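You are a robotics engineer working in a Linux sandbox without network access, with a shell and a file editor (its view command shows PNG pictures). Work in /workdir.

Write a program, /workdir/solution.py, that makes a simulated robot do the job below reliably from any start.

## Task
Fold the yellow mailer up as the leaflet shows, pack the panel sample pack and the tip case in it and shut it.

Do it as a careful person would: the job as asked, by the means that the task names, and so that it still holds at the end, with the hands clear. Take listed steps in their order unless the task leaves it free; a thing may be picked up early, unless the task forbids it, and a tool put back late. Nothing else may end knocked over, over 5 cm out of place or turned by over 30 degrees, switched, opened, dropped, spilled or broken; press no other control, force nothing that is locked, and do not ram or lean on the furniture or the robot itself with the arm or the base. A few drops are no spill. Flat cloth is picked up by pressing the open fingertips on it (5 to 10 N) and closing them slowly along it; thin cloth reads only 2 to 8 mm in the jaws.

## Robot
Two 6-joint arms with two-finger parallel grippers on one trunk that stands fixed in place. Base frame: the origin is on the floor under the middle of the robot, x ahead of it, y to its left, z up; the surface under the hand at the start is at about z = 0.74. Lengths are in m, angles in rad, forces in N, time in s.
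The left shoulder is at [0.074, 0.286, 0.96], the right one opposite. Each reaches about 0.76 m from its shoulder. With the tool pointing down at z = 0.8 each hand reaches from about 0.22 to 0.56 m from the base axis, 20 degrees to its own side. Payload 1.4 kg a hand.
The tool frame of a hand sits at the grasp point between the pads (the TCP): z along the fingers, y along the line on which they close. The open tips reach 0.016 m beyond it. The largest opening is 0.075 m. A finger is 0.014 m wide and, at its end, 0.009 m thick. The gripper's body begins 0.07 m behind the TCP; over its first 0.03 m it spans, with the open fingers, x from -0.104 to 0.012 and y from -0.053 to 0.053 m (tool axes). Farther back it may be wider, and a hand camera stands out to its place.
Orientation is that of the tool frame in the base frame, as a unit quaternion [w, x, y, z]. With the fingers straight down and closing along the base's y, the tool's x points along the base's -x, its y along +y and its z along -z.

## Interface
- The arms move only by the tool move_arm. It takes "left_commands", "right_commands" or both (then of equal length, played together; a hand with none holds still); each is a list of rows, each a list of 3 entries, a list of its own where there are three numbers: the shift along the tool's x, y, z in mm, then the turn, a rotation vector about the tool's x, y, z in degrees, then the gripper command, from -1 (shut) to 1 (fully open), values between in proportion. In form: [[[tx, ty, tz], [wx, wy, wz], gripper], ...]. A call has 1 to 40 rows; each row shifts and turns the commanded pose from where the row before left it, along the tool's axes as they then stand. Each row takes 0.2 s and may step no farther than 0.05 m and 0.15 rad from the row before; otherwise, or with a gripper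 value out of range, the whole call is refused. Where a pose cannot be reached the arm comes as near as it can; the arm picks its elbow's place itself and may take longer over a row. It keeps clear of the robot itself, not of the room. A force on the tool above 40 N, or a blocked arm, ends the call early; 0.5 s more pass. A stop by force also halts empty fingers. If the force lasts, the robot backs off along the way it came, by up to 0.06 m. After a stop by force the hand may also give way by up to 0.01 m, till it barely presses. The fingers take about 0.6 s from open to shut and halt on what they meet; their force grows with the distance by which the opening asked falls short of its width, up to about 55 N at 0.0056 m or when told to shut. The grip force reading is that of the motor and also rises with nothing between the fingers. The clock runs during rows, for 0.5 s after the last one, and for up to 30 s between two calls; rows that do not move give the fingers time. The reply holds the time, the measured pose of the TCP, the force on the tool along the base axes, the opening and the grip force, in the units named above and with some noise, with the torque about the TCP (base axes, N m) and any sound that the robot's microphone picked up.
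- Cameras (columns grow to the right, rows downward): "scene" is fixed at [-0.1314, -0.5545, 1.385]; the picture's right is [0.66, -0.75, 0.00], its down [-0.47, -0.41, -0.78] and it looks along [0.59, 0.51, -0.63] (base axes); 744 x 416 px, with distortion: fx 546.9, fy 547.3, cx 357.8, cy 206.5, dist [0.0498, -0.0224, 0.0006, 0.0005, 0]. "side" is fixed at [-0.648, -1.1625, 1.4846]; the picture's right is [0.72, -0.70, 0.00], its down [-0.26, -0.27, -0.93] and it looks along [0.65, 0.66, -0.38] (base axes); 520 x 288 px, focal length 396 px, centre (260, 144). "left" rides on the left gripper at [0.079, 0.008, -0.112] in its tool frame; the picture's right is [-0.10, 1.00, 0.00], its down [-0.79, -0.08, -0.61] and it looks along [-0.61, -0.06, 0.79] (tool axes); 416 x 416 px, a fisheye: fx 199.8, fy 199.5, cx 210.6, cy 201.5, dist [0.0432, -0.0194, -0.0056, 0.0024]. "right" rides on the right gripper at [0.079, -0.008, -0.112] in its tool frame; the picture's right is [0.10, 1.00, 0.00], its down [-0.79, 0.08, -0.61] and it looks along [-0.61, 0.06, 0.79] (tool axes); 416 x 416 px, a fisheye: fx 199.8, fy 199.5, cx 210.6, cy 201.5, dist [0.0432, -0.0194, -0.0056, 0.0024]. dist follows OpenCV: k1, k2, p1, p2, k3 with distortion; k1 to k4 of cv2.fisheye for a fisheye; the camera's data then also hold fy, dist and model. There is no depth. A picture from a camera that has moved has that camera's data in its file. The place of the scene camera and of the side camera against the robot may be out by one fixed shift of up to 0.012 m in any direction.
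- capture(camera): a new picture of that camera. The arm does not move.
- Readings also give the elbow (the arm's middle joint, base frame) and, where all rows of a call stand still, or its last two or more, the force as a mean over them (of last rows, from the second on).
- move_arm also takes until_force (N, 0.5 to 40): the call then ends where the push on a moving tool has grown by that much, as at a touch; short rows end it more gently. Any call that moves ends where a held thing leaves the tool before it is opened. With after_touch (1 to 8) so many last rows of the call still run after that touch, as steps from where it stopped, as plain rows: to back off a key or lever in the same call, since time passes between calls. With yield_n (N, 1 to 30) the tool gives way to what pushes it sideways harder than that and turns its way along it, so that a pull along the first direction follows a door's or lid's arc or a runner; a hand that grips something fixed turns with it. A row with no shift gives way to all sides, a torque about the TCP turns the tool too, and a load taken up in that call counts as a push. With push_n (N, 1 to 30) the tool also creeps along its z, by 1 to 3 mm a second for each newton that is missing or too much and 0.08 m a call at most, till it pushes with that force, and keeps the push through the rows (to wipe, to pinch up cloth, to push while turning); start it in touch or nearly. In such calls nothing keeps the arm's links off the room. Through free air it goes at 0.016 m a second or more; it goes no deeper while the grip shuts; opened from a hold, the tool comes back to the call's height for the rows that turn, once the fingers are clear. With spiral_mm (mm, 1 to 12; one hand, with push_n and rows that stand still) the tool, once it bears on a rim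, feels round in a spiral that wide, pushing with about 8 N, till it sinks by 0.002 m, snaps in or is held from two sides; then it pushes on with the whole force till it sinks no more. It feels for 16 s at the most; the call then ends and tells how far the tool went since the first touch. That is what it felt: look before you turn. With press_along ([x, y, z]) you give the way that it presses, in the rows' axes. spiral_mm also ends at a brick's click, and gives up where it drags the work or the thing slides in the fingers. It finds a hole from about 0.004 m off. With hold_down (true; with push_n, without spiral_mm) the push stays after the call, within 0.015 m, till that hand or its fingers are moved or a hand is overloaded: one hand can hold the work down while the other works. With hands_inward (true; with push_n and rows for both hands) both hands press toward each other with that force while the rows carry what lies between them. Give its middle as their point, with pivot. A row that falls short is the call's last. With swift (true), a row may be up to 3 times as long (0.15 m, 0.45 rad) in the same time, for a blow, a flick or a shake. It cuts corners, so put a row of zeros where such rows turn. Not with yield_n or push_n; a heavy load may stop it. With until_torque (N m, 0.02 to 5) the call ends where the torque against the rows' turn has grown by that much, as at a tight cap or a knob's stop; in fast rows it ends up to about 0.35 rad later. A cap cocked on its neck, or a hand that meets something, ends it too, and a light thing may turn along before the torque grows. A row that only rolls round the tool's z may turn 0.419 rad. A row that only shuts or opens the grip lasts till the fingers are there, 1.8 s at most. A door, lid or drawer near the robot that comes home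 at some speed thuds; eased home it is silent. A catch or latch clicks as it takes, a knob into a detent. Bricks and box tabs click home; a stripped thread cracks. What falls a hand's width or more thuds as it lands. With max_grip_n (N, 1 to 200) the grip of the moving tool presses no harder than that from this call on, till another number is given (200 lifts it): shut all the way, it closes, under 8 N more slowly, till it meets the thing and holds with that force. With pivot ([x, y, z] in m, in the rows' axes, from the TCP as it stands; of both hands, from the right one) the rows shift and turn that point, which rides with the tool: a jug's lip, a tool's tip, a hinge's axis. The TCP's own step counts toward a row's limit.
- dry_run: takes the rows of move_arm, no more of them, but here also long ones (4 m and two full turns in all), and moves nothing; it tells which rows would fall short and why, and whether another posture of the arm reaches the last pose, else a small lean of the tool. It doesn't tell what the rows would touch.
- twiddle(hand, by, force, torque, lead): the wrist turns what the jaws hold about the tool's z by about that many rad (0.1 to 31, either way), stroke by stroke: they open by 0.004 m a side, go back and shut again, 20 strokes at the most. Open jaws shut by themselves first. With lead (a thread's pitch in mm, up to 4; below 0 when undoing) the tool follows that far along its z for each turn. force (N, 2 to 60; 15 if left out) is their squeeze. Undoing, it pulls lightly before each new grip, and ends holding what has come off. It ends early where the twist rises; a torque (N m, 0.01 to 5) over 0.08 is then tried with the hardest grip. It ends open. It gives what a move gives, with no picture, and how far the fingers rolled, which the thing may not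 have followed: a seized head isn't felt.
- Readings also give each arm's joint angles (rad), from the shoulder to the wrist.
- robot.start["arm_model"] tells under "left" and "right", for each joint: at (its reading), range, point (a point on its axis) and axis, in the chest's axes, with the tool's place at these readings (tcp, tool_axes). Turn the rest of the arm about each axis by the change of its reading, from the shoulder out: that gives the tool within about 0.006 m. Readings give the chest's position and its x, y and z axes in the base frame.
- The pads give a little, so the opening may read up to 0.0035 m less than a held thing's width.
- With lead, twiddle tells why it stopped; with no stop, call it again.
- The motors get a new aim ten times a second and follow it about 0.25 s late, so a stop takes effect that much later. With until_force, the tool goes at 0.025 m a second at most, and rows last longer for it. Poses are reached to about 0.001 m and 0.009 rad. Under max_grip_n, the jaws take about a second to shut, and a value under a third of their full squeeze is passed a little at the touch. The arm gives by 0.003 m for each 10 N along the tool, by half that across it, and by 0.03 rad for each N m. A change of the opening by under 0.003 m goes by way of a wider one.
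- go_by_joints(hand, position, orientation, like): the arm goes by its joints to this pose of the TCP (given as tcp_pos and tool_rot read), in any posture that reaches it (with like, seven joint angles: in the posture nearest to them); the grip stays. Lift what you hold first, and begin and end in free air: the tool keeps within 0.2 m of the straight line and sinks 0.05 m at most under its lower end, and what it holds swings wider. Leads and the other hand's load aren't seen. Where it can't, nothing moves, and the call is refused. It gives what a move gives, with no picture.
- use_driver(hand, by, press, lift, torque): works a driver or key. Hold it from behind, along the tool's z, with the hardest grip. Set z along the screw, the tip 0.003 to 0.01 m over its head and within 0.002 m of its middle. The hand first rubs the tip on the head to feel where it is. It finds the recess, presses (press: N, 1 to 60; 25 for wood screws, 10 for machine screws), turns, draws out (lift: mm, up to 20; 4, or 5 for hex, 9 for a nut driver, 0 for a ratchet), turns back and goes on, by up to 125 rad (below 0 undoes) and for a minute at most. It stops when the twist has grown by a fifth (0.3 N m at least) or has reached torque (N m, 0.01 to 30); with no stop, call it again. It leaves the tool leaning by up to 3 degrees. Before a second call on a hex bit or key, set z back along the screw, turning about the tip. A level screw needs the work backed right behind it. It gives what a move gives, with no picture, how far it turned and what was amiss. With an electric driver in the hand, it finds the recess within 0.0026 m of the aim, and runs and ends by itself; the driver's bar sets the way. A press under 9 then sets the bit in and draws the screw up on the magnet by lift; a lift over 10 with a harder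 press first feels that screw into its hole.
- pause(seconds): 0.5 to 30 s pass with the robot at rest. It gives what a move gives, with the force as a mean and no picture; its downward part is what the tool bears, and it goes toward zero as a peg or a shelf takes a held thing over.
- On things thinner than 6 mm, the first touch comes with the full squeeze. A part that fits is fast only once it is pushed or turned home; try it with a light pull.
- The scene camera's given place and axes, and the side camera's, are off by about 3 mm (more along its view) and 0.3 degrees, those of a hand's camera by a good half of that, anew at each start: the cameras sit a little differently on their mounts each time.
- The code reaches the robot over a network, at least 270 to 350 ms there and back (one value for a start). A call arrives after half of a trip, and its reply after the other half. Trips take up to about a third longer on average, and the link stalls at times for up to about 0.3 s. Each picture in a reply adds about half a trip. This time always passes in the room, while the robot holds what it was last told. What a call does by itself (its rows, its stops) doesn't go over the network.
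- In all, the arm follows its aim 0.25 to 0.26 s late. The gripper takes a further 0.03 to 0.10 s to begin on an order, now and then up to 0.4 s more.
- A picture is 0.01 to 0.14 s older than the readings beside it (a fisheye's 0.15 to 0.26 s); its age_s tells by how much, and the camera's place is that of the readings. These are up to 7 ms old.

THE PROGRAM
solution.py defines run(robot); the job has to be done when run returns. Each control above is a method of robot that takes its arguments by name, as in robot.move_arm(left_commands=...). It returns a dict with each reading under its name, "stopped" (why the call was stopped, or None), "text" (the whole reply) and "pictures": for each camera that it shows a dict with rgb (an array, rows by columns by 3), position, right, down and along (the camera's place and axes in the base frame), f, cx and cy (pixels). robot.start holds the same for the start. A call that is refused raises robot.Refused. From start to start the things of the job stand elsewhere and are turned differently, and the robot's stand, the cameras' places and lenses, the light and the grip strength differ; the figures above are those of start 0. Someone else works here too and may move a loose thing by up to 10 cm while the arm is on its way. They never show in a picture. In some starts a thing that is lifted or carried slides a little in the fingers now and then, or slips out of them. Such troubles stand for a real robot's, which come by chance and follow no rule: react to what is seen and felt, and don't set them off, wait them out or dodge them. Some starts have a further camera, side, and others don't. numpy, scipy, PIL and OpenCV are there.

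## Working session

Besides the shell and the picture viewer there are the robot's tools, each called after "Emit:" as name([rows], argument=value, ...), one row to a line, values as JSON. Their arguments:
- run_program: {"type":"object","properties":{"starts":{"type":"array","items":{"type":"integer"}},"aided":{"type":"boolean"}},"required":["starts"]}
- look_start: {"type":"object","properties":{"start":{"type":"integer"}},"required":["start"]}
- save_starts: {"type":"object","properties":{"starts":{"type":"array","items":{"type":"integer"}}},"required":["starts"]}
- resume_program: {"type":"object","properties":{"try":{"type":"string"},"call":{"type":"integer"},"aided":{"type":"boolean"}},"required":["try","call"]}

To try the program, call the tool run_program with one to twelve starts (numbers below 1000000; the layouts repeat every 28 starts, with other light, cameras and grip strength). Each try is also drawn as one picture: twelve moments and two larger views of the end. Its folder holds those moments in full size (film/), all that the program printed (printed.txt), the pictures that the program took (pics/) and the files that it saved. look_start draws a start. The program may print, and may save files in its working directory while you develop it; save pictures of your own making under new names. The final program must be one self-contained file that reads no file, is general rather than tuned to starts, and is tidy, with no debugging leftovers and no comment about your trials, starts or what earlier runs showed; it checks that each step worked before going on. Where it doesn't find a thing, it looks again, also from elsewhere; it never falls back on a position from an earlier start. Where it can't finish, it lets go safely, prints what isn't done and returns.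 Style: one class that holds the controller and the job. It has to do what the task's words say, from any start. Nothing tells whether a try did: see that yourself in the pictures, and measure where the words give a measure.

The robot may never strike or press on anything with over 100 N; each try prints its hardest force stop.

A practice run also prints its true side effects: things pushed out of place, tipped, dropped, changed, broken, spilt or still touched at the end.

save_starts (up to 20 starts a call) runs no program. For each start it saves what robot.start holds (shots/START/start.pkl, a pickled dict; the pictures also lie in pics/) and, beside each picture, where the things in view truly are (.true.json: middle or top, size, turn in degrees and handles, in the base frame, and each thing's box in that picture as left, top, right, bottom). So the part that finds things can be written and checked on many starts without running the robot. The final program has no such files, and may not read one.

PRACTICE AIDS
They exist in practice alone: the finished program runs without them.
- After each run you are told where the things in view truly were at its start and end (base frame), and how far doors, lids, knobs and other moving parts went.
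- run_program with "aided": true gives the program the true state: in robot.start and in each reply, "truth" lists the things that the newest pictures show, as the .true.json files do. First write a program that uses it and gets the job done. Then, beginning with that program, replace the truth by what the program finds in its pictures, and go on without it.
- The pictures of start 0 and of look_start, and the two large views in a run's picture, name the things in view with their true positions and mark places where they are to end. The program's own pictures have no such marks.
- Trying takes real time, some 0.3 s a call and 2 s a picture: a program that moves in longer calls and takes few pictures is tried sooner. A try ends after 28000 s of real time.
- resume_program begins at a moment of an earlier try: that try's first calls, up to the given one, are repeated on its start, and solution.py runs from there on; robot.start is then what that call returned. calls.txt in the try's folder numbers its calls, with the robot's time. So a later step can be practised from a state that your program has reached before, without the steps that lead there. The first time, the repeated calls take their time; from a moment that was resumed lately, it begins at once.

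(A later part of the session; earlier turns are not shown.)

```bash
cd /workdir && cat src/a_head.py src/b_kin.py src/c_card.py
```

```text
"""Fold a roll-end mailer, pack two items in it and shut it, with two arms.

Lengths are in mm and angles in degrees unless a name says otherwise. The box frame sits
on the table under the middle of the mailer's floor, x to its right, y toward its lid.
The right hand works on the side x > 0 and the left hand on the side x < 0.
"""
import contextlib
import re
from collections import Counter
from functools import partial
from itertools import islice

import cv2
import numpy as np
from scipy import ndimage
from scipy.spatial.transform import Rotation

HAND = {-1: "left", 1: "right"}
END = {-1: "-", 1: "+"}
JOINTS = [0, 1, 3, 4, 5, 6]
UP = np.array([0.0, 0.0, 1.0])
TIP = 16.0
CARD = 2.7
TABLE_GUESS = 740.0
# The wall on the left stands at least this far beyond the bench's edge.
WALL_GAP = 26.0
MAP_CORNER, MAP_STEP, MAP_SIZE = np.array([0.0, -750.0]), 5.0, (190, 290)
ITEMS = {"tip case": (104, 26, 17), "sample pack": (66, 44, 18)}
# Where the fingertips let each item go, in the box frame, and how far the hand leans forward there.
BERTHS = {"tip case": ((4, 27, 14), 18), "sample pack": ((4, -14, 16), 0)}


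def mirrored(half):
    return half + [(-x, y) for x, y in half[::-1]]


# Panels of the flat blank: parent, direction away from the crease, place of the crease
# along that direction, outline. A name that ends in + or - tells the side of the box.
PANELS = {
    "floor": (None, (0, 0), 0, mirrored([(88.2, -54), (88.2, 54)])),
    "front": ("floor", (0, -1), 54, mirrored([(4, -102.5), (9, -106), (11, -112.4), (85, -112.4), (85, -54)])),
    "back": ("floor", (0, 1), 54, mirrored([(85, 54), (85, 113.1)])),
    "lid": ("back", (0, 1), 113.1, mirrored([(77, 113.1), (77, 217.6)])),
    "tuck": ("lid", (0, 1), 217.6,
             mirrored([(72, 217.6), (72, 251), (70.5, 259), (66.2, 265.4), (60, 269.7), (52, 271.2)])),
}
EAR = [(85, 56.8), (131, 57), (134, 60), (134, 96.5), (110, 109.5), (85, 111)]
for _sign, _end in ((1, "+"), (-1, "-")):
    for _name, _parent, _crease, _outline in (
            ("front ear", "front", 85, [(x, -y) for x, y in EAR]),
            ("back ear", "back", 85, EAR),
            ("outer", "floor", 88.2, [(88.2, -55.3), (147.2, -55.3), (147.2, 55.3), (88.2, 55.3)]),
            ("top", "outer" + _end, 147.2, [(147.2, -51), (154.2, -51), (154.2, 51), (147.2, 51)]),
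            ("inner", "top" + _end, 154.2,
             [(154.2, -51), (211, -48), (211, -38), (214, -36), (214, -20), (211, -18),
              (211, 18), (214, 20), (214, 36), (211, 38), (211, 48), (154.2, 51)]),
            ("wing", "lid", 77, [(77, 115.5), (95, 122.5), (105, 131), (115, 143), (126.3, 160),
                                 (126.3, 194.5), (77, 211.8)])):
        PANELS[_name + _end] = (_parent, (_sign, 0), _crease, [(_sign * x, y) for x, y in _outline])
INDEX = {name: i for i, name in enumerate(PANELS)}
CREASE_AXES = np.array([(way[1], -way[0], 0) for _, way, _, _ in PANELS.values()], float)
CREASE_POINTS = np.array([(way[0] * crease, way[1] * crease, CARD / 2) for _, way, crease, _ in PANELS.values()])
# RIDES[i, k] tells whether panel i turns with the crease of panel k.
RIDES = np.eye(len(PANELS), dtype=bool)
for _name, (_parent, *_) in list(PANELS.items())[1:]:
    RIDES[INDEX[_name]] |= RIDES[INDEX[_parent]]

# The hands' most demanding poses in each step, for work on the side x > 0: the working (1) or
# the other (-1) hand, its fingertips in the box frame, its facing and its lean.
STEPS = {
    "book": [(1, (50, -76, 24), 0, (0, 0)), (1, (50, 143, 80), 0, (0, 12)), (1, (50, 40, 130), 0, (0, -32)),
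             (1, (50, -5, 108), 0, (0, -20)), (-1, (-60, 100, 5), 180, (-38, 14)), (-1, (-150, 115, 130), 180, (-30, -8)),
             (1, (55, -112, 32), 0, (30, 0)), (-1, (-62, 22, 5), 180, (-30, -8))],
    "front": [(1, (55, -112, 32), 0, (30, 0)), (1, (55, -10, 20), 0, (30, 0)), (-1, (-62, 22, 5), 180, (-30, -8))],
    "ears": [(1, (165, 75, 20), -90, (43, -15)), (1, (160, 20, 28), 0, (43, -20)), (1, (55, 35, 18), 0, (43, -20)),
             (1, (165, -66, 20), 0, (43, -12)), (1, (60, -30, 20), 0, (43, 14)), (-1, (-38, -56, 24), 180, (-27, -6))],
    "roll": [(1, (225, -8, 12), -90, (40, -33)), (1, (64, -8, 76), -90, (35, -33)), (1, (75, -8, 17), -90, (0, -33)),
             (-1, (-85, 22, 30), -90, (0, -44)), (-1, (-87, 42, 49), -90, (0, -21)), (-1, (-87, 24, 125), -90, (0, -21))],
    "pack": [],
    "wing": [(1, (115, 113, 105), 0, (55, 0)), (1, (54, 50, 105), 0, (55, 0)), (1, (115, 113, 165), 0, (55, 0)),
             (-1, (-85, -8, 35), -90, (0, -33))],
    "last wing": [(1, (115, 113, 105), 0, (66, 0)), (1, (54, 50, 105), 0, (66, 0)), (1, (115, 113, 165), 0, (66, 0)),
                  (-1, (-85, -15, 35), -90, (0, -40)), (-1, (-85, -47, 75), -90, (0, -40))],
    "tuck": [(1, (120, 85, 185), -90, (15, -8)), (1, (20, 40, 195), -90, (15, -5)), (1, (20, 15, 145), -90, (15, -22)),
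             (-1, (-64, 62, 111), 180, (-66, 0)), (-1, (-115, 62, 130), 180, (-66, 0)), (-1, (-120, 62, 185), 180, (-62, 0))],
    "shut": [(1, (0, 50, 205), 0, (25, 0)), (1, (0, 30, 150), 0, (25, -35)), (1, (0, -50, 60), 0, (25, -20))],
}

# Layout of the estimated state: per arm, its joints' offsets, sags and gains and the errors
# of its foot and of its camera's mount; the error of the picture in hand; the box's x, y, z
# and yaw; the angle of every crease.
ARM = {-1: slice(0, 30), 1: slice(30, 60)}
SHOT = slice(60, 66)
BOX = slice(66, 70)
FOLD = 70
ARM_SPREAD = ([.01, .015, .015, .035, .03, .04] + [1e-4, .0015, .004, .01, .006, 1e-4] + [.005, .005, .008, .012, .005, .002]
              + [9, 4, 4] + [.012] * 3 + [1.5] * 3 + [.003] * 3)
SHOT_SPREAD = [.6] * 3 + [.004] * 3


def turn(vector):
    """Rotation matrix of a rotation vector in radians."""
    return cv2.Rodrigues(np.array(vector, float))[0]


def turn_vector(rotation):
    return cv2.Rodrigues(np.array(rotation, float))[0].ravel()


def frame(rotation=np.eye(3), place=(0, 0, 0)):
    pose = np.zeros((4, 4))
    pose[:3, :3], pose[:3, 3], pose[3, 3] = rotation, place, 1
    return pose


def inverse(pose):
    return frame(pose[:3, :3].T, -pose[:3, :3].T @ pose[:3, 3])


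def apply(pose, points):
    """Points moved by a pose, or by each of an array of poses."""
    points = np.asarray(points, float)
    if pose.ndim == 2:
        return points @ pose[:3, :3].T + pose[:3, 3]
    if points.ndim == 1:
        return apply(pose, points[None])[..., 0, :]
    moved = pose[..., :3, :].reshape(-1, 4) @ np.vstack([points.T, np.ones(len(points))])
    return moved.reshape(*pose.shape[:-2], 3, len(points)).swapaxes(-1, -2)


def raised(pose, height):
    return frame(place=UP * height) @ pose


def planar(x, y, z, yaw):
    """Level pose, or an array of them."""
    x, y, z, yaw = np.broadcast_arrays(x, y, z, np.radians(yaw))
    cos, sin, zero = np.cos(yaw), np.sin(yaw), np.zeros(yaw.shape)
    entries = [cos, -sin, zero, x, sin, cos, zero, y, zero, zero, zero + 1, z, zero, zero, zero, zero + 1]
    return np.stack(entries, -1).reshape(*yaw.shape, 4, 4)


def lattice(*axes):
    return np.stack(np.meshgrid(*axes, indexing="ij"), -1)


def blend(a, b, share):
    rotation = a[:3, :3] @ turn(share * turn_vector(a[:3, :3].T @ b[:3, :3]))
    return frame(rotation, a[:3, 3] + share * (b[:3, 3] - a[:3, 3]))


def steps_to(a, b, step):
    """Poses that lead from one pose to another in steps that a row may take."""
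    change = inverse(a) @ b
    count = max(1, int(np.ceil(max(np.linalg.norm(change[:3, 3]) / step, np.linalg.norm(turn_vector(change[:3, :3])) / .11))))
    return [blend(a, b, k / count) for k in range(1, count + 1)]


def polar(angle):
    return np.array([np.cos(np.radians(angle)), np.sin(np.radians(angle))])


def wrap(angle):
    return (angle + 180) % 360 - 180


def tool(tip, facing, lean=(0, 0), across=0.0):
    """Pose of a hand that points down, with its fingertips at `tip`.

    `facing` is the heading of the side that carries the camera, `lean` tips the wrist toward
    (x, y) by that many degrees, and `across` moves the point meant along the jaws' line.
    """
    rotation = turn(np.cross(UP, np.radians([*lean, 0]))) @ turn(UP * np.radians(facing)) @ np.diag([1., -1, -1])
    return frame(rotation, np.asarray(tip, float) - rotation @ (0, across, TIP))


def grip_pose(kind, end, outward=1):
    """Pose in the box frame of a hand that holds the box at one end, with its camera outward (1) or inward (-1)."""
    if kind == "wall":
        return tool((85 * end, -8, 35), -90, (0, -33))
    if kind == "upright front":
        return tool((38 * end, -56.5, 24), 90 - 90 * end, (27 * end, -6))
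    return tool(((56 - 6 * outward) * end, -54, 24), 90 - 90 * end * outward)


def heading(pose):
    return np.degrees(np.arctan2(pose[..., 1, 0], pose[..., 0, 0]))


class Mishap(Exception):
    """Raised where a step has gone wrong and is to be begun again."""


class MailerJob:
    def __init__(self, robot):
        self.robot = robot
        self.reading = robot.start
        self.arms = {side: self.read_arm(robot.start["arm_model"][name]) for side, name in HAND.items()}
        self.command = {side: self.forward(side, self.joints(side)) for side in HAND}
        self.opening = {side: 75.0 for side in HAND}
        self.lead = {side: np.zeros(3) for side in HAND}
        self.mounts = {side: [] for side in HAND}
        self.walls, self.items, self.sizes, self.table_colour = [], {}, dict(ITEMS), {}
        self.holding, self.packed, self.locked, self.moves, self.clicks = {}, set(), set(), dict.fromkeys(ITEMS, 0), 0
        self.explored, self.tried = False, Counter()
        self.clutter = self.support = np.full(MAP_SIZE[::-1], 300.0)
        self.build_card_model()
        self.forget()

    def forget(self):
        """Begin the estimate of the arms' errors and of the blank's place anew."""
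        self.state = np.zeros(FOLD + len(PANELS))
        self.state[BOX] = 400, -50, TABLE_GUESS, 0
        self.cov = np.diag(np.square(ARM_SPREAD * 2 + SHOT_SPREAD + [100, 100, 8, 50] + [.3] * len(PANELS)))

    # ------------------------------------------------------------------ kinematics

    def read_arm(self, model):
        chest = frame(np.array(self.reading["chest axes"]).T, np.array(self.reading["chest position"]) * 1000)
        axes = np.array(model["axis"])[JOINTS] @ chest[:3, :3].T
        hand = frame(Rotation.from_matrix(np.array(model["tool_axes"]).T).as_matrix(), np.array(model["tcp"]) * 1000)
        return {"zero": np.array(model["at"])[JOINTS], "range": np.array(model["range"])[JOINTS],
                "points": apply(chest, np.array(model["point"])[JOINTS] * 1000),
                "axes": axes / np.linalg.norm(axes, axis=1)[:, None], "hand": chest @ hand}

    def linkage(self, side, poses):
        """For any number of poses: the angles between the arm's links, and the places of its elbow and wrist."""
        arm = self.arms[side]
        foot, shoulder, elbow, knuckle, cross, flange = arm["points"]
        wrist = flange + arm["axes"][5] * ((cross - flange) @ arm["axes"][5])
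        upper, fore, last = (np.linalg.norm(v) for v in (elbow - shoulder, knuckle - elbow, wrist - knuckle))
        wrist = poses[..., :3, :3] @ apply(inverse(arm["hand"]), wrist) + poses[..., :3, 3]
        bearing = np.arctan2(wrist[..., 1] - foot[1], wrist[..., 0] - foot[0])
        out = np.stack([np.cos(bearing), np.sin(bearing), 0 * bearing], -1)
        left, pointing = np.cross(UP, out), poses[..., :3, 2]
        pitch = np.arctan2((pointing * out).sum(-1), -pointing[..., 2]) - np.pi / 2
        shoulder = foot + out * np.linalg.norm((shoulder - foot)[:2]) + UP * (shoulder - foot)[2]
        far = ((wrist - shoulder) * out).sum(-1) - last * np.cos(pitch)
        high = (wrist - shoulder)[..., 2] - last * np.sin(pitch)
        span = np.hypot(far, high)
        bend = np.arccos(np.clip((span ** 2 - upper ** 2 - fore ** 2) / (2 * upper * fore), -1, 1))
        rise = np.arctan2(high, far) + np.arctan2(fore * np.sin(bend), upper + fore * np.cos(bend))
        back = np.cross(left, pointing)
        roll = np.arctan2(-(poses[..., :3, 1] * back).sum(-1), (poses[..., :3, 0] * back).sum(-1))
        angles = [bearing, rise, bend - np.maximum(span - upper - fore, 0) / 60, pitch - rise + bend, np.arcsin((pointing * left).sum(-1)), roll]
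        elbow = shoulder + upper * (out * np.cos(rise)[..., None] + UP * np.sin(rise)[..., None])
        return np.stack(angles, -1), elbow, wrist

    def postures(self, side, poses, angles=None):
        """Joint angles for any number of poses, whether or not they are within the joints' ranges."""
        arm = self.arms[side]
        if "signs" not in arm:
            arm["angles"] = self.linkage(side, arm["hand"])[0]
            nudged = np.array([self.forward(side, arm["zero"] + .02 * step) for step in np.eye(6)])
            arm["signs"] = np.sign(np.diag(self.linkage(side, nudged)[0] - arm["angles"]))
        return arm["zero"] + arm["signs"] * ((self.linkage(side, poses)[0] if angles is None else angles) - arm["angles"])

    def joints(self, side):
        return np.array(self.reading[HAND[side] + "_joint angles"])[JOINTS]

    def chain(self, side, joints):
        """Pose of the TCP, and the points and axes of the joints."""
        arm, pose, points, axes = self.arms[side], np.eye(4), [], []
        for point, axis, angle in zip(arm["points"], arm["axes"], joints - arm["zero"]):
            points.append(pose[:3, :3] @ point + pose[:3, 3])
            axes.append(pose[:3, :3] @ axis)
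            rotation = turn(axis * angle)
            pose = pose @ frame(rotation, point - rotation @ point)
        return pose @ arm["hand"], np.array(points), np.array(axes)

    def forward(self, side, joints):
        return self.chain(side, joints)[0]

    def solve(self, side, goal, joints, margin=0.03):
        """Joint angles nearest to a pose, and by how much (about mm) they miss it."""
        low, high = self.arms[side]["range"].T
        miss = np.inf
        for _ in range(40):
            pose, points, axes = self.chain(side, joints)
            error = np.r_[goal[:3, 3] - pose[:3, 3], 200 * turn_vector(goal[:3, :3] @ pose[:3, :3].T)]
            before, miss = miss, np.linalg.norm(error)
            if miss < 0.02 or abs(before - miss) < 0.01:
                break
            jacobian = np.vstack([np.cross(axes, pose[:3, 3] - points).T, 200 * axes.T])
            step = np.linalg.solve(jacobian.T @ jacobian + 30 * np.eye(6), jacobian.T @ error)
            joints = np.clip(joints + step * min(1, 0.4 / np.abs(step).max()), low + margin, high - margin)
        return joints, miss

    def weight_torques(self, side, joints):
        pose, points, axes = self.chain(side, joints)
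        middles = [(points[1] + points[2]) / 2, (points[2] + points[3]) / 2, (points[3] + points[4]) / 2,
                   points[5], apply(pose, (-44, 0, -90))]
        torques = np.zeros(6)
        for link, (mass, middle) in enumerate(zip((1.5, 1.0, .45, .4, .6), middles), 2):
            lever = (middle - points[:link]) / 1000
            torques[:link] -= 9.8 * mass * (axes[:link, 0] * lever[:, 1] - axes[:link, 1] * lever[:, 0])
        return torques

    def arm_errors(self, side, joints, torques, state):
        """By how much the joints truly stand beyond their readings, and how the arm's foot is displaced."""
        errors, foot = state[ARM[side]], self.arms[side]["points"][0]
        tilt = turn(errors[21:24])
        return (errors[:6] + errors[6:12] * torques + errors[12:18] * (joints - (.6 * side, .9, 1.4, 1, 1.57, 0)),
                frame(tilt, foot + errors[18:21] - tilt @ foot))

    def corrected(self, side, joints, torques, state):
        beyond, foot = self.arm_errors(side, joints, torques, state)
        return foot @ self.forward(side, joints + beyond)

    def true_pose(self, side):
        joints = self.joints(side)
        return self.corrected(side, joints, self.weight_torques(side, joints), self.state)

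    def box(self, state=None):
        x, y, z, yaw = (self.state if state is None else state)[BOX]
        return frame(turn(UP * np.radians(yaw)), (x, y, z))

    def where(self, side, across=0.0):
        """Place of the fingertips in the box frame."""
        return apply(inverse(self.box()) @ self.true_pose(side), (0, across, TIP))

    # ------------------------------------------------------------------ model of the card

    def build_card_model(self):
        """A map of the blank's panels, samples along their edges and samples of their faces."""
        self.panel_map = np.full((800, 900), -1, np.int16)
        for i, (_, _, _, outline) in enumerate(PANELS.values()):
            cv2.fillPoly(self.panel_map, [np.int32(np.round((np.array(outline) + (225, 120)) * 2))], i)
        outlines = [(i, panel[3]) for i, panel in enumerate(PANELS.values())]
        owners, points, normals = [], [], []
        for i, outline in outlines:
            corners = np.array(outline, float)
            spin = np.sign(cv2.contourArea(corners.astype("f4"), True))
            for a, b in zip(corners, np.roll(corners, -1, 0)):
                length = np.linalg.norm(b - a)
                count = int(length / 6 + .3)
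                for k in range(count):
                    owners.append(i)
                    points.append([*(a + (b - a) * (k + .5) / count), CARD / 2])
                    normals.append([spin * (b - a)[1] / length, -spin * (b - a)[0] / length, 0])
        cut = list(self.panel_at(np.array(points) + np.array(normals)) < 0)
        for x, outward in ((79.3, 1), (83.7, -1), (-79.3, -1), (-83.7, 1)):
            for y in (-35, -29, -23, 23, 29, 35):
                owners.append(0)
                points.append([x, y, CARD / 2])
                normals.append([outward, 0, 0])
                cut.append(True)
        self.edge_owner, self.edge_point = np.array(owners), np.array(points)
        self.edge_normal, self.edge_cut = np.array(normals, float), np.array(cut)
        self.edge_slot = (self.edge_owner == 0) & self.edge_cut & (np.abs(self.edge_point[:, 1]) < 40)
        grid = np.array([(x, y, CARD / 2) for x in np.arange(-204, 205, 17) for y in np.arange(-106, 270, 17)])
        self.face_point = grid[self.panel_at(grid) >= 0]
        self.face_owner = self.panel_at(self.face_point)

    def panel_at(self, flat):
        """Which panel lies at each point of the flat blank; -1 where none does."""
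        return self.lookup(self.panel_map, (flat[..., :2] + (225, 120)) * 2)

    def panel_frames(self, state):
        """For each panel, the map from the flat blank to the box frame."""
        frames = np.tile(np.eye(4), (len(PANELS), 1, 1))
        frames[:, :3, :3] = Rotation.from_rotvec(np.radians(state[FOLD:, None]) * CREASE_AXES).as_matrix()
        frames[:, :3, 3] = CREASE_POINTS - (frames[:, :3, :3] @ CREASE_POINTS[..., None])[..., 0]
        for index, (parent, *_) in enumerate(PANELS.values()):
            if parent:
                frames[index] = frames[INDEX[parent]] @ frames[index]
        return frames

    @staticmethod
    def folded(frames, owners, flat):
        return np.einsum("nij,nj->ni", frames[owners, :3, :3], flat) + frames[owners, :3, 3]

    def first_hit(self, frames, eye, points, skip):
        """Share of the way from the eye to each point at which the sight line meets card."""
        back = np.linalg.inv(frames)
        eyes = apply(back, eye)[:, None]
        rays = apply(back, points) - eyes
        share = (CARD / 2 - eyes[..., 2]) / (rays[..., 2] + 1e-9)
        panels = np.arange(len(frames))[:, None]
        meets = (self.panel_at(eyes + share[..., None] * rays) == panels) & (share > 0) & (panels != skip)
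        return np.where(meets, share, np.inf).min(0)

    def angle(self, name):
        return self.state[FOLD + INDEX[name]]

    def loosen(self, index, spread, value=None):
        """Forget how well one entry of the state is known, and perhaps set it."""
        if value is not None:
            self.state[index] = value
            self.cov[index], self.cov[:, index] = 0, 0
        self.cov[index, index] += spread ** 2

    def expect(self, name, angle, spread):
        self.loosen(FOLD + INDEX[name], spread, angle)

    def box_may_have_moved(self, shift, yaw):
        for offset, spread in ((0, shift), (1, shift), (3, yaw)):
            self.loosen(BOX.start + offset, spread)
```

```bash
cd /workdir && cat src/e_move.py src/e_plan.py
```

```text
    # ------------------------------------------------------------------ moving

    def at(self, tip, facing, lean=(0, 0), across=0.0):
        """A hand's pose in the base frame, from its pose at the box."""
        return self.box() @ tool(tip, facing, lean, across)

    def posture(self, side, goal, margin=0.03):
        return self.solve(side, goal, self.postures(side, goal), margin)

    def aim(self, side, goal):
        """The pose to command so that the hand truly comes to the goal."""
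        joints = self.posture(side, goal, -.05)[0]
        command = goal
        for _ in range(2):
            actual = self.corrected(side, joints, self.weight_torques(side, joints), self.state)
            command = self.forward(side, joints) @ inverse(actual) @ goal
            joints = self.solve(side, command, joints, -.05)[0]
        return command

    def rebase(self, side):
        """Take the measured pose for the commanded one; right only while the hand is free."""
        self.command[side] = self.forward(side, self.joints(side))

    def play(self, side, path, slack=13, **options):
        """Run a list of (commanded pose, opening). Where a row ends a call for a harmless reason, the others follow."""
        hitches = 0
        while path:
            rows = []
            for pose, self.opening[side] in path[:40]:
                step, self.command[side] = inverse(self.command[side]) @ pose, pose
                rows.append([step[:3, 3].tolist(), np.degrees(turn_vector(step[:3, :3])).tolist(),
                             float(np.clip(self.opening[side] / 37.5 - 1, -1, 1))])
            self.reading = self.robot.move_arm(**{HAND[side] + "_commands": rows}, **options)
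            stopped, text, last = self.reading["stopped"], self.reading["text"], len(rows)
            self.clicks += text.count("click")
            short = re.search(r"row (\d+): .*?short by ([\d.]+) m and ([\d.]+) rad", text)
            if stopped or short:
                self.rebase(side)
                if stopped and ("left the tool" not in stopped or side in self.holding):
                    raise Mishap(stopped.split(";")[0])
                if short and (1000 * float(short[2]) > slack or 100 * float(short[3]) > slack or hitches > 15):
                    raise Mishap(f"the {HAND[side]} arm fell short")
                last, hitches = min(int((short or re.search(r"row (\d+)", stopped) or (0, last))[1]), last), hitches + 1
                path[last:last + 1] = [(pose, opening) for goal, opening in path[last:last + 1] for pose in steps_to(self.command[side], goal, 45)]
            self.opening[side], path = path[last - 1][1], path[last:]

    @staticmethod
    def apart(a, b):
        """How far (about mm) two poses lie from each other."""
        return np.linalg.norm(np.r_[a[:3, 3] - b[:3, 3], 100 * turn_vector(a[:3, :3].T @ b[:3, :3])])

    def line(self, side, goals, step=10.0, opening=None):
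        """Rows through the goals in straight lines. A goal may come with an opening of its own."""
        path, pose, width = [], self.command[side], self.opening[side] if opening is None else opening
        for goal in goals:
            goal, wanted = goal if isinstance(goal, tuple) else (goal, width)
            poses = steps_to(pose, self.aim(side, goal), step)
            path += zip(poses, np.linspace(width, wanted, len(poses) + 1)[1:])
            pose, width = poses[-1], wanted
        return path

    def move(self, side, *goals, step=10.0, opening=None, **options):
        self.play(side, self.line(side, goals, step, opening), **options)

    def stay(self, side, rows, opening=None, **options):
        self.play(side, [(self.command[side], self.opening[side] if opening is None else opening)] * rows, **options)

    def sweep(self, side, goals):
        """Commanded poses through the goals by the joints, for long moves in free air."""
        path, joints = [], self.joints(side)
        for goal in goals:
            target, start = self.posture(side, self.aim(side, goal))[0], joints
            count, poses = 1, []
            while count >= len(poses):
                poses = [self.forward(side, between) for between in np.linspace(start, target, count + 1)]
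                steps = [inverse(a) @ b for a, b in zip(poses, poses[1:])]
                longest = max(max(np.linalg.norm(s[:3, 3]) / 36, np.linalg.norm(turn_vector(s[:3, :3])) / .13) for s in steps)
                count = int(count * longest) + 1
            path, joints = path + poses[1:] + poses[-1:], target

    def travel(self, side, goal, opening=None):
        """Go to a pose through free air, by a higher way if the direct one passes too near something."""
        if self.explored and self.ease(side, goal) < -25:
            raise Mishap(f"the {HAND[side]} arm has no room")
        self.rebase(side)
        start, opening = self.true_pose(side), self.opening[side] if opening is None else opening
        lifted = lambda pose, height: raised(pose, max(0, self.state[BOX][2] + height - pose[2, 3]))
        wide = max(opening, self.opening[side])
        margin = lambda poses: np.minimum(self.hand_room(side, poses, wide), self.ease(side, poses) + 15)
        needed, best = min(22, *margin(np.array([start, goal]))) - 6, None
        for vias in ([], *([lifted(start, height), lifted(goal, height)] for height in (120, 190, 260)),
                     [lifted(start, 200), self.perch(side), lifted(goal, 200)]):
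            path = self.sweep(side, vias + [goal])
            between = np.array([blend(a, b, share) for a, b in zip(path, path[1:]) for share in (.5, 1)])
            least = margin(between @ inverse(self.command[side]) @ start).min()
            if best is None or least > best[0] + 2:
                best = least, path
            if least >= needed:
                break
        self.play(side, [(pose, opening) for pose in best[1]], slack=45)

    def perch(self, side):
        """Where a hand waits: drawn in, and as far to its own side as the walls allow once they are known."""
        if not self.walls and side < 0:
            return self.arms[side]["hand"]
        bearings = -side * np.arange(15, -51, -5) if self.walls else np.array([-15])
        poses = planar(*self.arms[side]["points"][0, :2], 0, bearings) @ tool((190, 0, 1050), 180, (-30, 0))
        return poses[np.argmax(np.minimum(self.ease(side, poses), 22))]

    def park(self, side):
        self.let_go(side)
        if self.apart(self.true_pose(side), self.perch(side)) > 30:
            self.travel(side, self.perch(side))

    def rise(self, side, height):
        """Straight up, till the fingertips are that high over the table."""
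        self.rebase(side)
        self.move(side, raised(self.true_pose(side), max(0.0, height - self.where(side)[2])), step=20)

    def settle(self, side, goal, tolerance=1.0):
        """In free air, correct what the soft joints have left over."""
        for _ in range(3):
            self.rebase(side)
            if np.linalg.norm(apply(self.true_pose(side), (0, 0, TIP)) - apply(goal, (0, 0, TIP))) < tolerance:
                break
            self.move(side, goal)
        self.rebase(side)

    def wait(self, seconds):
        self.reading = self.robot.pause(seconds=seconds)

    def width(self, side):
        return self.reading[HAND[side] + "_gripper_width"] * 1000

    def push(self, side, rows, force, **options):
        """Stand still and press straight down."""
        self.stay(side, rows, push_n=force, press_along=self.downward(side), **options)

    def downward(self, side):
        return (-self.true_pose(side)[2, :3]).tolist()

    def touch_down(self, side, force):
        """From just above the card, come down on it softly and then press, harder by steps while the joints' friction allows."""
        self.push(side, 7, 4)
        pushed = 4
        while pushed < force and self.strain(side) < 23:
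            pushed = min(pushed + 7, force)
            self.push(side, 3, pushed)
        return pushed

    def strain(self, side):
        return np.linalg.norm(self.reading[HAND[side] + "_ft_force"])

    def press_down(self, side, force=12):
        """Press down, and keep pressing while the other hand works."""
        self.push(side, 2, self.touch_down(side, force), hold_down=True)

    def follow(self, side, goals, tolerance=3.0, most=25, holder=None):
        """Against a load, lead the soft arm through goals that ride with the box, which another hand may hold."""
        goals = [goal if isinstance(goal, tuple) else (goal, self.opening[side]) for goal in goals]
        goals = [(inverse(self.box()) @ pose, opening) for pose, opening in goals]
        hold = inverse(self.true_pose(holder)) @ self.box() if holder else None
        for pose, opening in goals:
            for _ in range(3):
                self.move(side, (frame(place=self.lead[side]) @ self.box() @ pose, opening), step=6)
                if holder:
                    self.set_box(self.true_pose(holder) @ hold)
                missing = apply(self.box() @ pose, (0, 0, TIP)) - apply(self.true_pose(side), (0, 0, TIP))
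                lead = self.lead[side] + missing * (1, 1, .6)
                self.lead[side] = lead * min(1, most / np.linalg.norm(lead))
                if np.linalg.norm(missing) < tolerance:
                    break

    def set_box(self, pose):
        self.state[BOX] += (*(pose[:2, 3] - self.state[BOX][:2]), 0, wrap(heading(pose) - self.state[BOX][3]))

    # ------------------------------------------------------------------ the table and what is on it

    def bare_table(self, shot):
        """Pixels of the even surface that surrounds the flat blank."""
        shade = np.log(cv2.GaussianBlur(shot["rgb"], (0, 0), 1.0) + 8)
        ring = (self.edge_point + 20 * self.edge_normal)[self.edge_cut]
        seeds = self.project(shot, apply(self.view(shot, self.state), ring[self.panel_at(ring) < 0]))
        seeds = seeds[~self.lookup(shot["hidden"] | shot["card"], seeds)]
        if len(seeds) < 30:
            return np.zeros(shot["card"].shape, bool)
        self.table_colour.setdefault(shot["side"], np.median(self.lookup(shot["rgb"], seeds), 0))
        shade -= np.median(self.lookup(shade, seeds), 0)
        bright = shade.mean(2)
        slope = np.hypot(cv2.Sobel(bright, -1, 1, 0), cv2.Sobel(bright, -1, 0, 1)) / 8
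        even = (np.abs(bright) < .4) & (np.abs(shade - bright[..., None]).max(2) < .05) & (slope < .022) & ~shot["hidden"]
        labels = ndimage.label(ndimage.binary_opening(even, np.ones((3, 3))))[0]
        votes = np.bincount(self.lookup(labels * (np.abs(bright) < .15), seeds), minlength=labels.max() + 1)
        votes[0] = 0
        return ndimage.binary_dilation(votes[labels] > .12 * votes.max(), iterations=2)

    def cells(self):
        """The points of the table that a map's cells stand for."""
        return lattice(*(np.arange(size) for size in MAP_SIZE), 0)[:, :, 0].swapaxes(0, 1) * MAP_STEP + (*MAP_CORNER, self.state[BOX][2])

    def map_table(self, shots):
        """Find the table's extent, the walls around it and the clutter on it."""
        cells = self.cells()
        bare, looks = np.zeros((2, *cells.shape[:2]))
        for shot in shots:
            camera = self.camera(shot)
            steep = camera[2, 3] - cells[..., 2] > .42 * np.linalg.norm(cells - camera[:3, 3], axis=-1)
            pixels = self.project(shot, apply(inverse(camera), cells))
            bare += self.lookup(self.bare_table(shot), pixels) & steep
            looks += ~self.lookup(shot["hidden"], pixels) & steep
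        free = bare > .3 * looks
        blank = self.panel_at(apply(inverse(self.box()), cells)) >= 0
        own = ndimage.binary_dilation(blank, iterations=3) | (self.item_room(cells) < 22)
        labels = ndimage.label(ndimage.binary_opening(free | own, iterations=2))[0]
        free &= labels == np.bincount(labels[own]).argmax()
        hull = cv2.convexHull(cv2.findNonZero((ndimage.binary_opening(free, iterations=2) | blank).astype("u1")))
        table = cv2.fillConvexPoly(np.zeros(free.shape, "u1"), hull, 1) > 0
        corners = cv2.approxPolyDP(hull, 3, True)[:, 0] * MAP_STEP + MAP_CORNER
        self.walls = []
        for a, b in zip(corners, np.roll(corners, -1, 0)):
            normal = np.array([b[1] - a[1], a[0] - b[0]]) / np.linalg.norm(b - a)
            normal *= np.sign(normal @ (a - corners.mean(0)))
            if np.linalg.norm(b - a) > 150 and all(normal @ (a - arm["points"][0, :2]) > 60 for arm in self.arms.values()):
                self.walls.append((normal, normal @ a + WALL_GAP * (normal[1] > .5)))
        signed = lambda mask: (ndimage.distance_transform_edt(mask) - ndimage.distance_transform_edt(~mask)) * MAP_STEP
        blocked = ndimage.binary_erosion(table, iterations=3) & ~free & ~own
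        self.support, self.clutter = signed(table), signed(~ndimage.binary_opening(blocked, np.ones((2, 2))))

    def mapped(self, layer, points):
        return self.lookup(layer, (points[..., :2] - MAP_CORNER) / MAP_STEP)

    @staticmethod
    def least(layer, places, points):
        """The least value of a map under points that ride with a thing, for each of its places (x, y, z, yaw)."""
        shifts, turns = (places[:, :2] - MAP_CORNER) @ (1, 1j), np.exp(1j * np.radians(places[:, 3]))
        spots = np.outer(turns.astype("c8"), (points[:, :2] @ (1, 1j) / MAP_STEP).astype("c8"))
        spots += shifts[:, None] / MAP_STEP
        spots = spots.view("f4").reshape(*spots.shape, 2)
        return cv2.remap(layer.astype("f4"), spots, None, cv2.INTER_LINEAR, borderMode=cv2.BORDER_REPLICATE).min(1)

    def room(self, points):
        """Free space round points: to the walls, and to clutter, which is taken to be the higher the larger it is."""
        gap = self.mapped(self.clutter, points)
        gap = np.maximum(gap, points[..., 2] - self.state[BOX][2] - 50 + 2 * np.minimum(gap, 0))
        for normal, offset in self.walls:
            gap = np.minimum(gap, offset - points[..., 0] * normal[0] - points[..., 1] * normal[1])
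        return gap

    def item_room(self, points, skip=None):
        gap = np.full(points.shape[:-1], 300.0)
        for name, pose in self.items.items():
            if name != skip and name not in self.packed:
                beyond = np.abs(apply(inverse(pose), points)) - np.array(self.sizes[name]) * (.5, .5, 1)
                gap = np.minimum(gap, np.linalg.norm(np.maximum(beyond, 0), axis=-1) + np.minimum(beyond[..., :2].max(-1), 0))
        return gap

    def ease(self, side, poses):
        """How far (about mm) each pose is from the arm's limits, the robot's own body and the room."""
        if poses.size > 16 * 2000:
            parts = np.array_split(poses.reshape(-1, 4, 4), poses.size // 16 // 2000 + 1)
            return np.concatenate([self.ease(side, part) for part in parts]).reshape(poses.shape[:-2])
        angles, elbow, wrist = self.linkage(side, poses)
        joints, (low, high) = self.postures(side, poses, angles), self.arms[side]["range"].T
        ease = np.array(2 * np.degrees(np.minimum(np.minimum(joints - low, high - joints).min(-1) - .05, (angles[..., 2] - .3) / 2)))
        near, parts = ease > -14, self.hand_parts(side, 50)
        points = np.vstack([parts[1][4:], parts[3][4:]] + [(part + part[np.arange(8) ^ 4])[:4] / 2 for part in parts[4:]] + parts[4:])
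        points, elbow, wrist, foot = apply(poses[near], points), elbow[near], wrist[near], self.arms[side]["points"][0]
        x, y, z = np.moveaxis(points, -1, 0)
        body = np.minimum(np.maximum(x - 175, z - 857), np.maximum(np.sqrt((x - foot[0]) ** 2 + (y - foot[1]) ** 2) - 70, z - 1080)).min(-1)
        mast = np.linalg.norm(np.linspace(elbow[:, :2], wrist[:, :2], 7), axis=-1).min(0) - 130
        room = np.minimum(self.room(points).min(-1) - 12, np.minimum(self.room(wrist), self.room(elbow)) - 70)
        ease[near] = np.minimum.reduce([ease[near], body, mast, 3 * (z.min(-1) - self.state[BOX][2] - 8), room])
        return ease[()]

    def footprint(self, every=4):
        frames = self.panel_frames(self.state)
        return np.vstack([self.folded(frames, self.edge_owner[::every], self.edge_point[::every]),
                          self.folded(frames, self.face_owner[::every], self.face_point[::every])])

    def hand_room(self, side, poses, opening, *skip):
        """Least distance from a hand at each of the poses to the card, the items and the other hand."""
        parts = self.hand_parts(-side, self.opening[-side])
        cloud = [apply(self.true_pose(-side), np.vstack(parts + [part.mean(0) for part in parts]))]
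        if "mailer" in skip:
            cloud[0] += 1e3
        else:
            cloud.append(apply(self.box(), self.footprint(1)))
        block = lattice(np.linspace(-.5, .5, 7), (-.5, 0, .5), (.3, 1)).reshape(-1, 3)
        held = self.holding.get(side, (None,))[0]
        cloud += [apply(pose, block * self.sizes[name]) for name, pose in self.items.items() if name not in (*skip, held)]
        x, y, z = np.moveaxis((np.vstack(cloud) - poses[..., None, :3, 3]) @ poses[..., :3, :3], -1, 0)
        up = np.clip((TIP - z) / 84, 0, 1)
        gaps = [np.maximum.reduce([low - x, x - high, np.abs(y) - half, back - z, z - ahead]) for low, high, half, back, ahead in (
            (-7 - 78 * up, 7 + 5 * up, opening / 2 + 9 + 14 * up, -68, TIP), (-104, 12, 53, -100, -68),
            (-76, -12, 32, -215, -100), (-20, 96, 22, -138, -105), *[(-56, 56, 24, -15, 35)] * (held in ITEMS))]
        return np.minimum(np.minimum.reduce(gaps).min(-1), self.arm_room(side, poses))

    def arm_room(self, side, poses):
        """Least distance from an arm at each of the poses to the other arm, both taken as rows of balls."""
        def balls(side, poses):
            _, elbow, wrist = self.linkage(side, poses)
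            knuckle = wrist - 60 * poses[..., :3, 2]
            hand = apply(poses, [(-44, 0, -150), (-75, 0, -90), (-20, 0, -90), (70, 0, -120)])
            return np.concatenate([np.linspace(elbow, knuckle, 5, axis=-2), wrist[..., None, :], hand], -2)

        between = balls(side, poses)[..., None, :] - balls(-side, self.true_pose(-side))
        return np.linalg.norm(between, axis=-1).min((-1, -2)) - 95

    @staticmethod
    def step_poses(step, side):
        return [(side * hand, tool((side * x, y, z), 90 + side * (facing - 90), (side * lean[0], lean[1])))
                for hand, (x, y, z), facing, lean in STEPS[step]]

    def step_points(self, step, side, every=4):
        """Points of the box frame that the card and the fingertips need in a step."""
        tips = [apply(pose, (0, 0, TIP)) for _, pose in self.step_poses(step, side)]
        return np.vstack([self.footprint(every)] + tips + [lattice((-214, 214), (110, 165), 20).reshape(-1, 3)] * (step == "book"))

    def fitness(self, step, side, places, load=None):
        """How much room a step has with the box at each of the places (x, y, z, yaw), and what that costs.

        A load is the name of an item to be packed and the grip by which it is taken.
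        """
        boxes, cells, points = planar(*places.T), self.cells(), self.step_points(step, side)
        floor = lattice((-75, 75), (-40, 85 if step == "book" else 45), 0).reshape(-1, 3)
        room = np.minimum(self.least(self.room(cells), places, points) - 6, self.least(self.support, places, floor) + 8)
        if load:
            pose = self.items[load[0]] @ load[1]
            arm = np.vstack([apply(pose, np.vstack(self.hand_parts(side, 60))), np.linspace(*self.linkage(side, pose)[1:], 12)])
            room = np.minimum.reduce([room, self.least(self.distances(arm), places, points).clip(0, 90) / 2 - 20,
                                      self.berths(side, *load, boxes)[1].max(0)])
        for hand, pose in self.step_poses(step, side):
            hopeful = room > (-40 if len(places) > 1 else -1e3)
            room[hopeful] = np.minimum(room[hopeful], self.ease(hand, boxes[hopeful] @ pose))
            room[~hopeful] -= 15
        crowding = np.clip(20 - self.least(self.item_room(cells), places, points), 0, 22)
        return room, 3 * np.maximum(22 - room, 0) + 25 * np.maximum(6 - room, 0) + 3 * crowding

    def better_side(self, step):
        """The hand that has more room for a step, with the box at its best place."""
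        places = lattice(np.arange(260, 440, 15), np.arange(-260, 200, 20), self.state[BOX][2], np.arange(-150, -25, 10)).reshape(-1, 4)
        return max(HAND, key=lambda side: min(self.fitness(step, side, places)[0].max(), 15) + side)

    def route(self, side, hold, judge):
        """The cheapest way to slide the box, held by one hand, to a place that `judge` likes: cost, room there, places."""
        start = self.state[BOX]
        axes = [np.arange(start[0] % 15 + 210, 520, 15), np.arange(start[1] % 20 - 440, 160, 20), start[3] % 10 + np.arange(-270, 90, 10)]
        places = lattice(axes[0], axes[1], start[2], axes[2])[:, :, 0]
        node = np.unravel_index(np.linalg.norm(np.concatenate([places[..., :2] - start[:2], wrap(places[..., 3:] - start[3])], -1), axis=-1).argmin(), places.shape[:3])
        boxes = planar(*np.moveaxis(places, -1, 0))
        ease = self.ease(side, boxes @ hold)
        open_ = ease >= min(2, ease[node])
        cells, toll = self.cells(), np.full(ease.shape, np.inf)
        hazard = 1.5 * np.maximum(14 - self.room(cells), 0) + .3 * np.maximum(12 - self.item_room(cells), 0) + .1 * np.maximum(120 - cells[..., 0], 0)
        toll[open_] = 2 + np.maximum(8 - ease[open_], 0) - self.least(-hazard, places[open_], self.footprint())
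        away = np.abs(places[..., 3] + 90)
        room, end = np.full(ease.shape, -100.0), 3000 + 10 * away
        goals = open_ & (away < 66)
        if goals.any():
            room[goals], end[goals] = judge(places[goals])
            end[goals] += 25 * np.maximum(-self.ease(side, raised(boxes[goals] @ hold @ frame(place=(0, 0, -55)), 25)), 0)
        total = end = np.where(open_, end, np.inf)
        for _ in range(50):
            total = np.minimum(end, ndimage.minimum_filter(total + toll, 3, mode=("nearest", "nearest", "wrap")))
        way, cost = [], total[node]
        while total[node] < end[node] and len(way) < 50:
            around = (node + lattice(*[(0, -1, 1)] * 3).reshape(-1, 3)) % ease.shape
            around = around[np.abs(around - node)[:, :2].max(1) < 2]
            node = tuple(around[(total + toll)[tuple(around.T)].argmin()])
            way.append(places[node])
        return cost, room[node], way

    # ------------------------------------------------------------------ finding things

    def item_colours(self, shot, name, shaded):
        """Pixels in the colour of an item's case, and how much each pixel looks like its white label (-1 to 1)."""
        red, green, blue = (shot["rgb"] / self.table_colour[shot["side"]]).transpose(2, 0, 1)
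        reddish = (red > 1.4 * green + .05) & (green - blue < .3 * (red - blue))
        case = reddish if name == "tip case" else (np.maximum(red, green) < .75) & ~reddish
        return case & ~shot["hidden"], np.clip((blue - (.62 if shaded else 1.15)) / .35, -1, 1) * ~shot["hidden"]

    def find_item(self, shot, name, near=None):
        """Score, pose and size of an item that lies on the table (near a pose, if given): by its label, or else by its outline."""
        case, white = self.item_colours(shot, name, near is not None and self.inside(near, name))
        fine = [cv2.resize(image.astype("f4"), None, fx=4, fy=4) for image in (2 * case - 1, white)]
        camera, table, (length, width, height) = self.camera(shot), self.state[BOX][2], ITEMS[name]
        sample = lambda image, poses, points: self.lookup(image, 4 * self.project(shot, apply(poses, points)) + 1.5)
        facing = lambda poses, points, normals: (apply(poses, points) * (normals @ np.swapaxes(poses[:, :3, :3], 1, 2))).sum(-1) < 0
        along = np.linspace(-.8, .8, 7)
        rim = np.vstack([lattice(along, (-1, 1), 0).reshape(-1, 3), lattice((-1, 1), along[::2], 0).reshape(-1, 3)])
        edges = np.vstack([rim + UP, rim - UP, lattice((-1, 1), (-1, 1), 0).reshape(-1, 3)])

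        def by_label(size, places):
            poses, outward = inverse(camera) @ planar(*places.T), np.trunc(rim)
            border, flanks = (rim * (.425, .35, 0) + UP) * size, (rim + UP) * size / 2
            crisp = sum(sample(fine[1], poses, border - gap * outward) - sample(fine[1], poses, border + gap * outward) for gap in (1.5, 3.5))
            seen = facing(poses, flanks, outward)
            return .8 * crisp.mean(1) / 4 + .2 * (sample(fine[0], poses, flanks) * seen).sum(1) / np.maximum(seen.sum(1), 1)

        def by_outline(size, places):
            poses, points, outward = inverse(camera) @ planar(*places.T), (edges + UP) * size / 2, np.trunc(edges)
            one = np.eye(3)[np.abs(outward).argmax(1)] * outward
            contour = facing(poses, points, one) ^ facing(poses, points, outward - one)
            steps = sum(sample(fine[0], poses, points - 1.8 * outward) - sample(fine[0], poses, points + gap * outward) for gap in (2, 5))
            return .8 * (steps * contour).sum(1) / contour.sum(1) / 4

        cells = lattice(np.arange(150, 900, 7), np.arange(-600, 600, 7), table).reshape(-1, 3)
        cells = cells[(self.mapped(self.support, cells) > -20) & (camera[2, 3] - table > .35 * np.linalg.norm(cells - camera[:3, 3], axis=1))]
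        if near is not None:
            cells = cells[np.linalg.norm(cells - near[:3, 3], axis=1) < 150]
        labelled = ndimage.binary_dilation(case, iterations=30) & (cv2.blur(white, (3, 3)) > 0)
        solid = ndimage.binary_dilation(ndimage.binary_opening(case, np.ones((3, 3))), iterations=3)
        found = []
        for score, size, likely in ((by_label, (length, width, height), labelled), (by_outline, (length, width, height), solid),
                                    (by_outline, (length, height, width), solid)):
            middles = cells[self.lookup(likely, self.project(shot, apply(inverse(camera), cells + UP * height)))]
            if len(middles) and not (found and found[0][0] > .5 and found[0][3] is by_label):
                places = (np.c_[middles, 0 * middles[:, 0]][:, None] + lattice(0, 0, 0, np.arange(0, 180, 12)).reshape(-1, 4)).reshape(-1, 4)
                place, best = self.refine(partial(score, size), places, np.array([7.0, 7, 0, 12]))
                found.append((best, planar(*place), size, score))
        return max((sight[:3] for sight in found if sight[0] > .5), key=lambda sight: sight[0], default=None)

    @staticmethod
    def viewpoints():
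        return [(side, tool((x, y, 985), facing, lean)) for side, x, y, facing, lean in (
            (-1, 310, 70, 130, (-3, 4)), (-1, 335, 10, 205, (-8, 3)), (-1, 390, -70, 165, (-17, 14)),
            (1, 380, -310, 165, (-5, 1)), (1, 335, -240, 205, (-5, -2)), (1, 310, -180, 130, (-3, 4)))]

    def survey(self):
        """Look over the table from high up, find the blank, and map what is around it."""
        shots = []
        for side, pose in self.viewpoints():
            self.park(-side)
            self.travel(side, pose, 75)
            shots.append(self.snap(side))
        self.forget()
        found = [self.search(shot, 340, 180) for shot in shots]
        order = np.argsort([-score for _, score in found])
        if found[order[0]][1] < .3:
            raise Mishap("the mailer is not in sight")
        self.state = found[order[0]][0]
        for index in order:
            self.fit(shots[index], self.search(shots[index], 75, 10)[0])
        self.map_table(shots)
        return shots, next(shot for shot, (_, score) in zip(shots, found) if score > .7 * found[order[0]][1])

    def note_items(self, shots):
        for name in set(ITEMS) - set(self.items) - self.packed:
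            places = [None] + [self.box()] * bool(self.locked)
            found = [sight for sight in (self.find_item(shot, name, near) for shot in shots for near in places) if sight]
            if found:
                _, self.items[name], self.sizes[name] = max(found, key=lambda sight: sight[0])

    def calibrate(self):
        """Look at the blank from many sides and heights, to learn how each arm truly stands."""
        shots = []
        for side in (1, -1):
            self.park(-side)
            for swing, lean, height, aside in ((0, (0, 0), 160, 0), (-80, (0, 0), 110, 0), (80, (0, 0), 110, 0), (70, (0, 25), 80, 40),
                                               (0, (25, 0), 80, 40), (-70, (0, -25), 80, -40), (-90, (35, 0), 70, 0)):
                pose, room = self.vantage(side, height, [swing], lean, aside)
                if room > 10:
                    with contextlib.suppress(Mishap):
                        self.travel(side, pose)
                    shots.append(self.snap(side))
                    self.fit(shots[-1], self.search(shots[-1], 25, 0)[0])
        return shots
```

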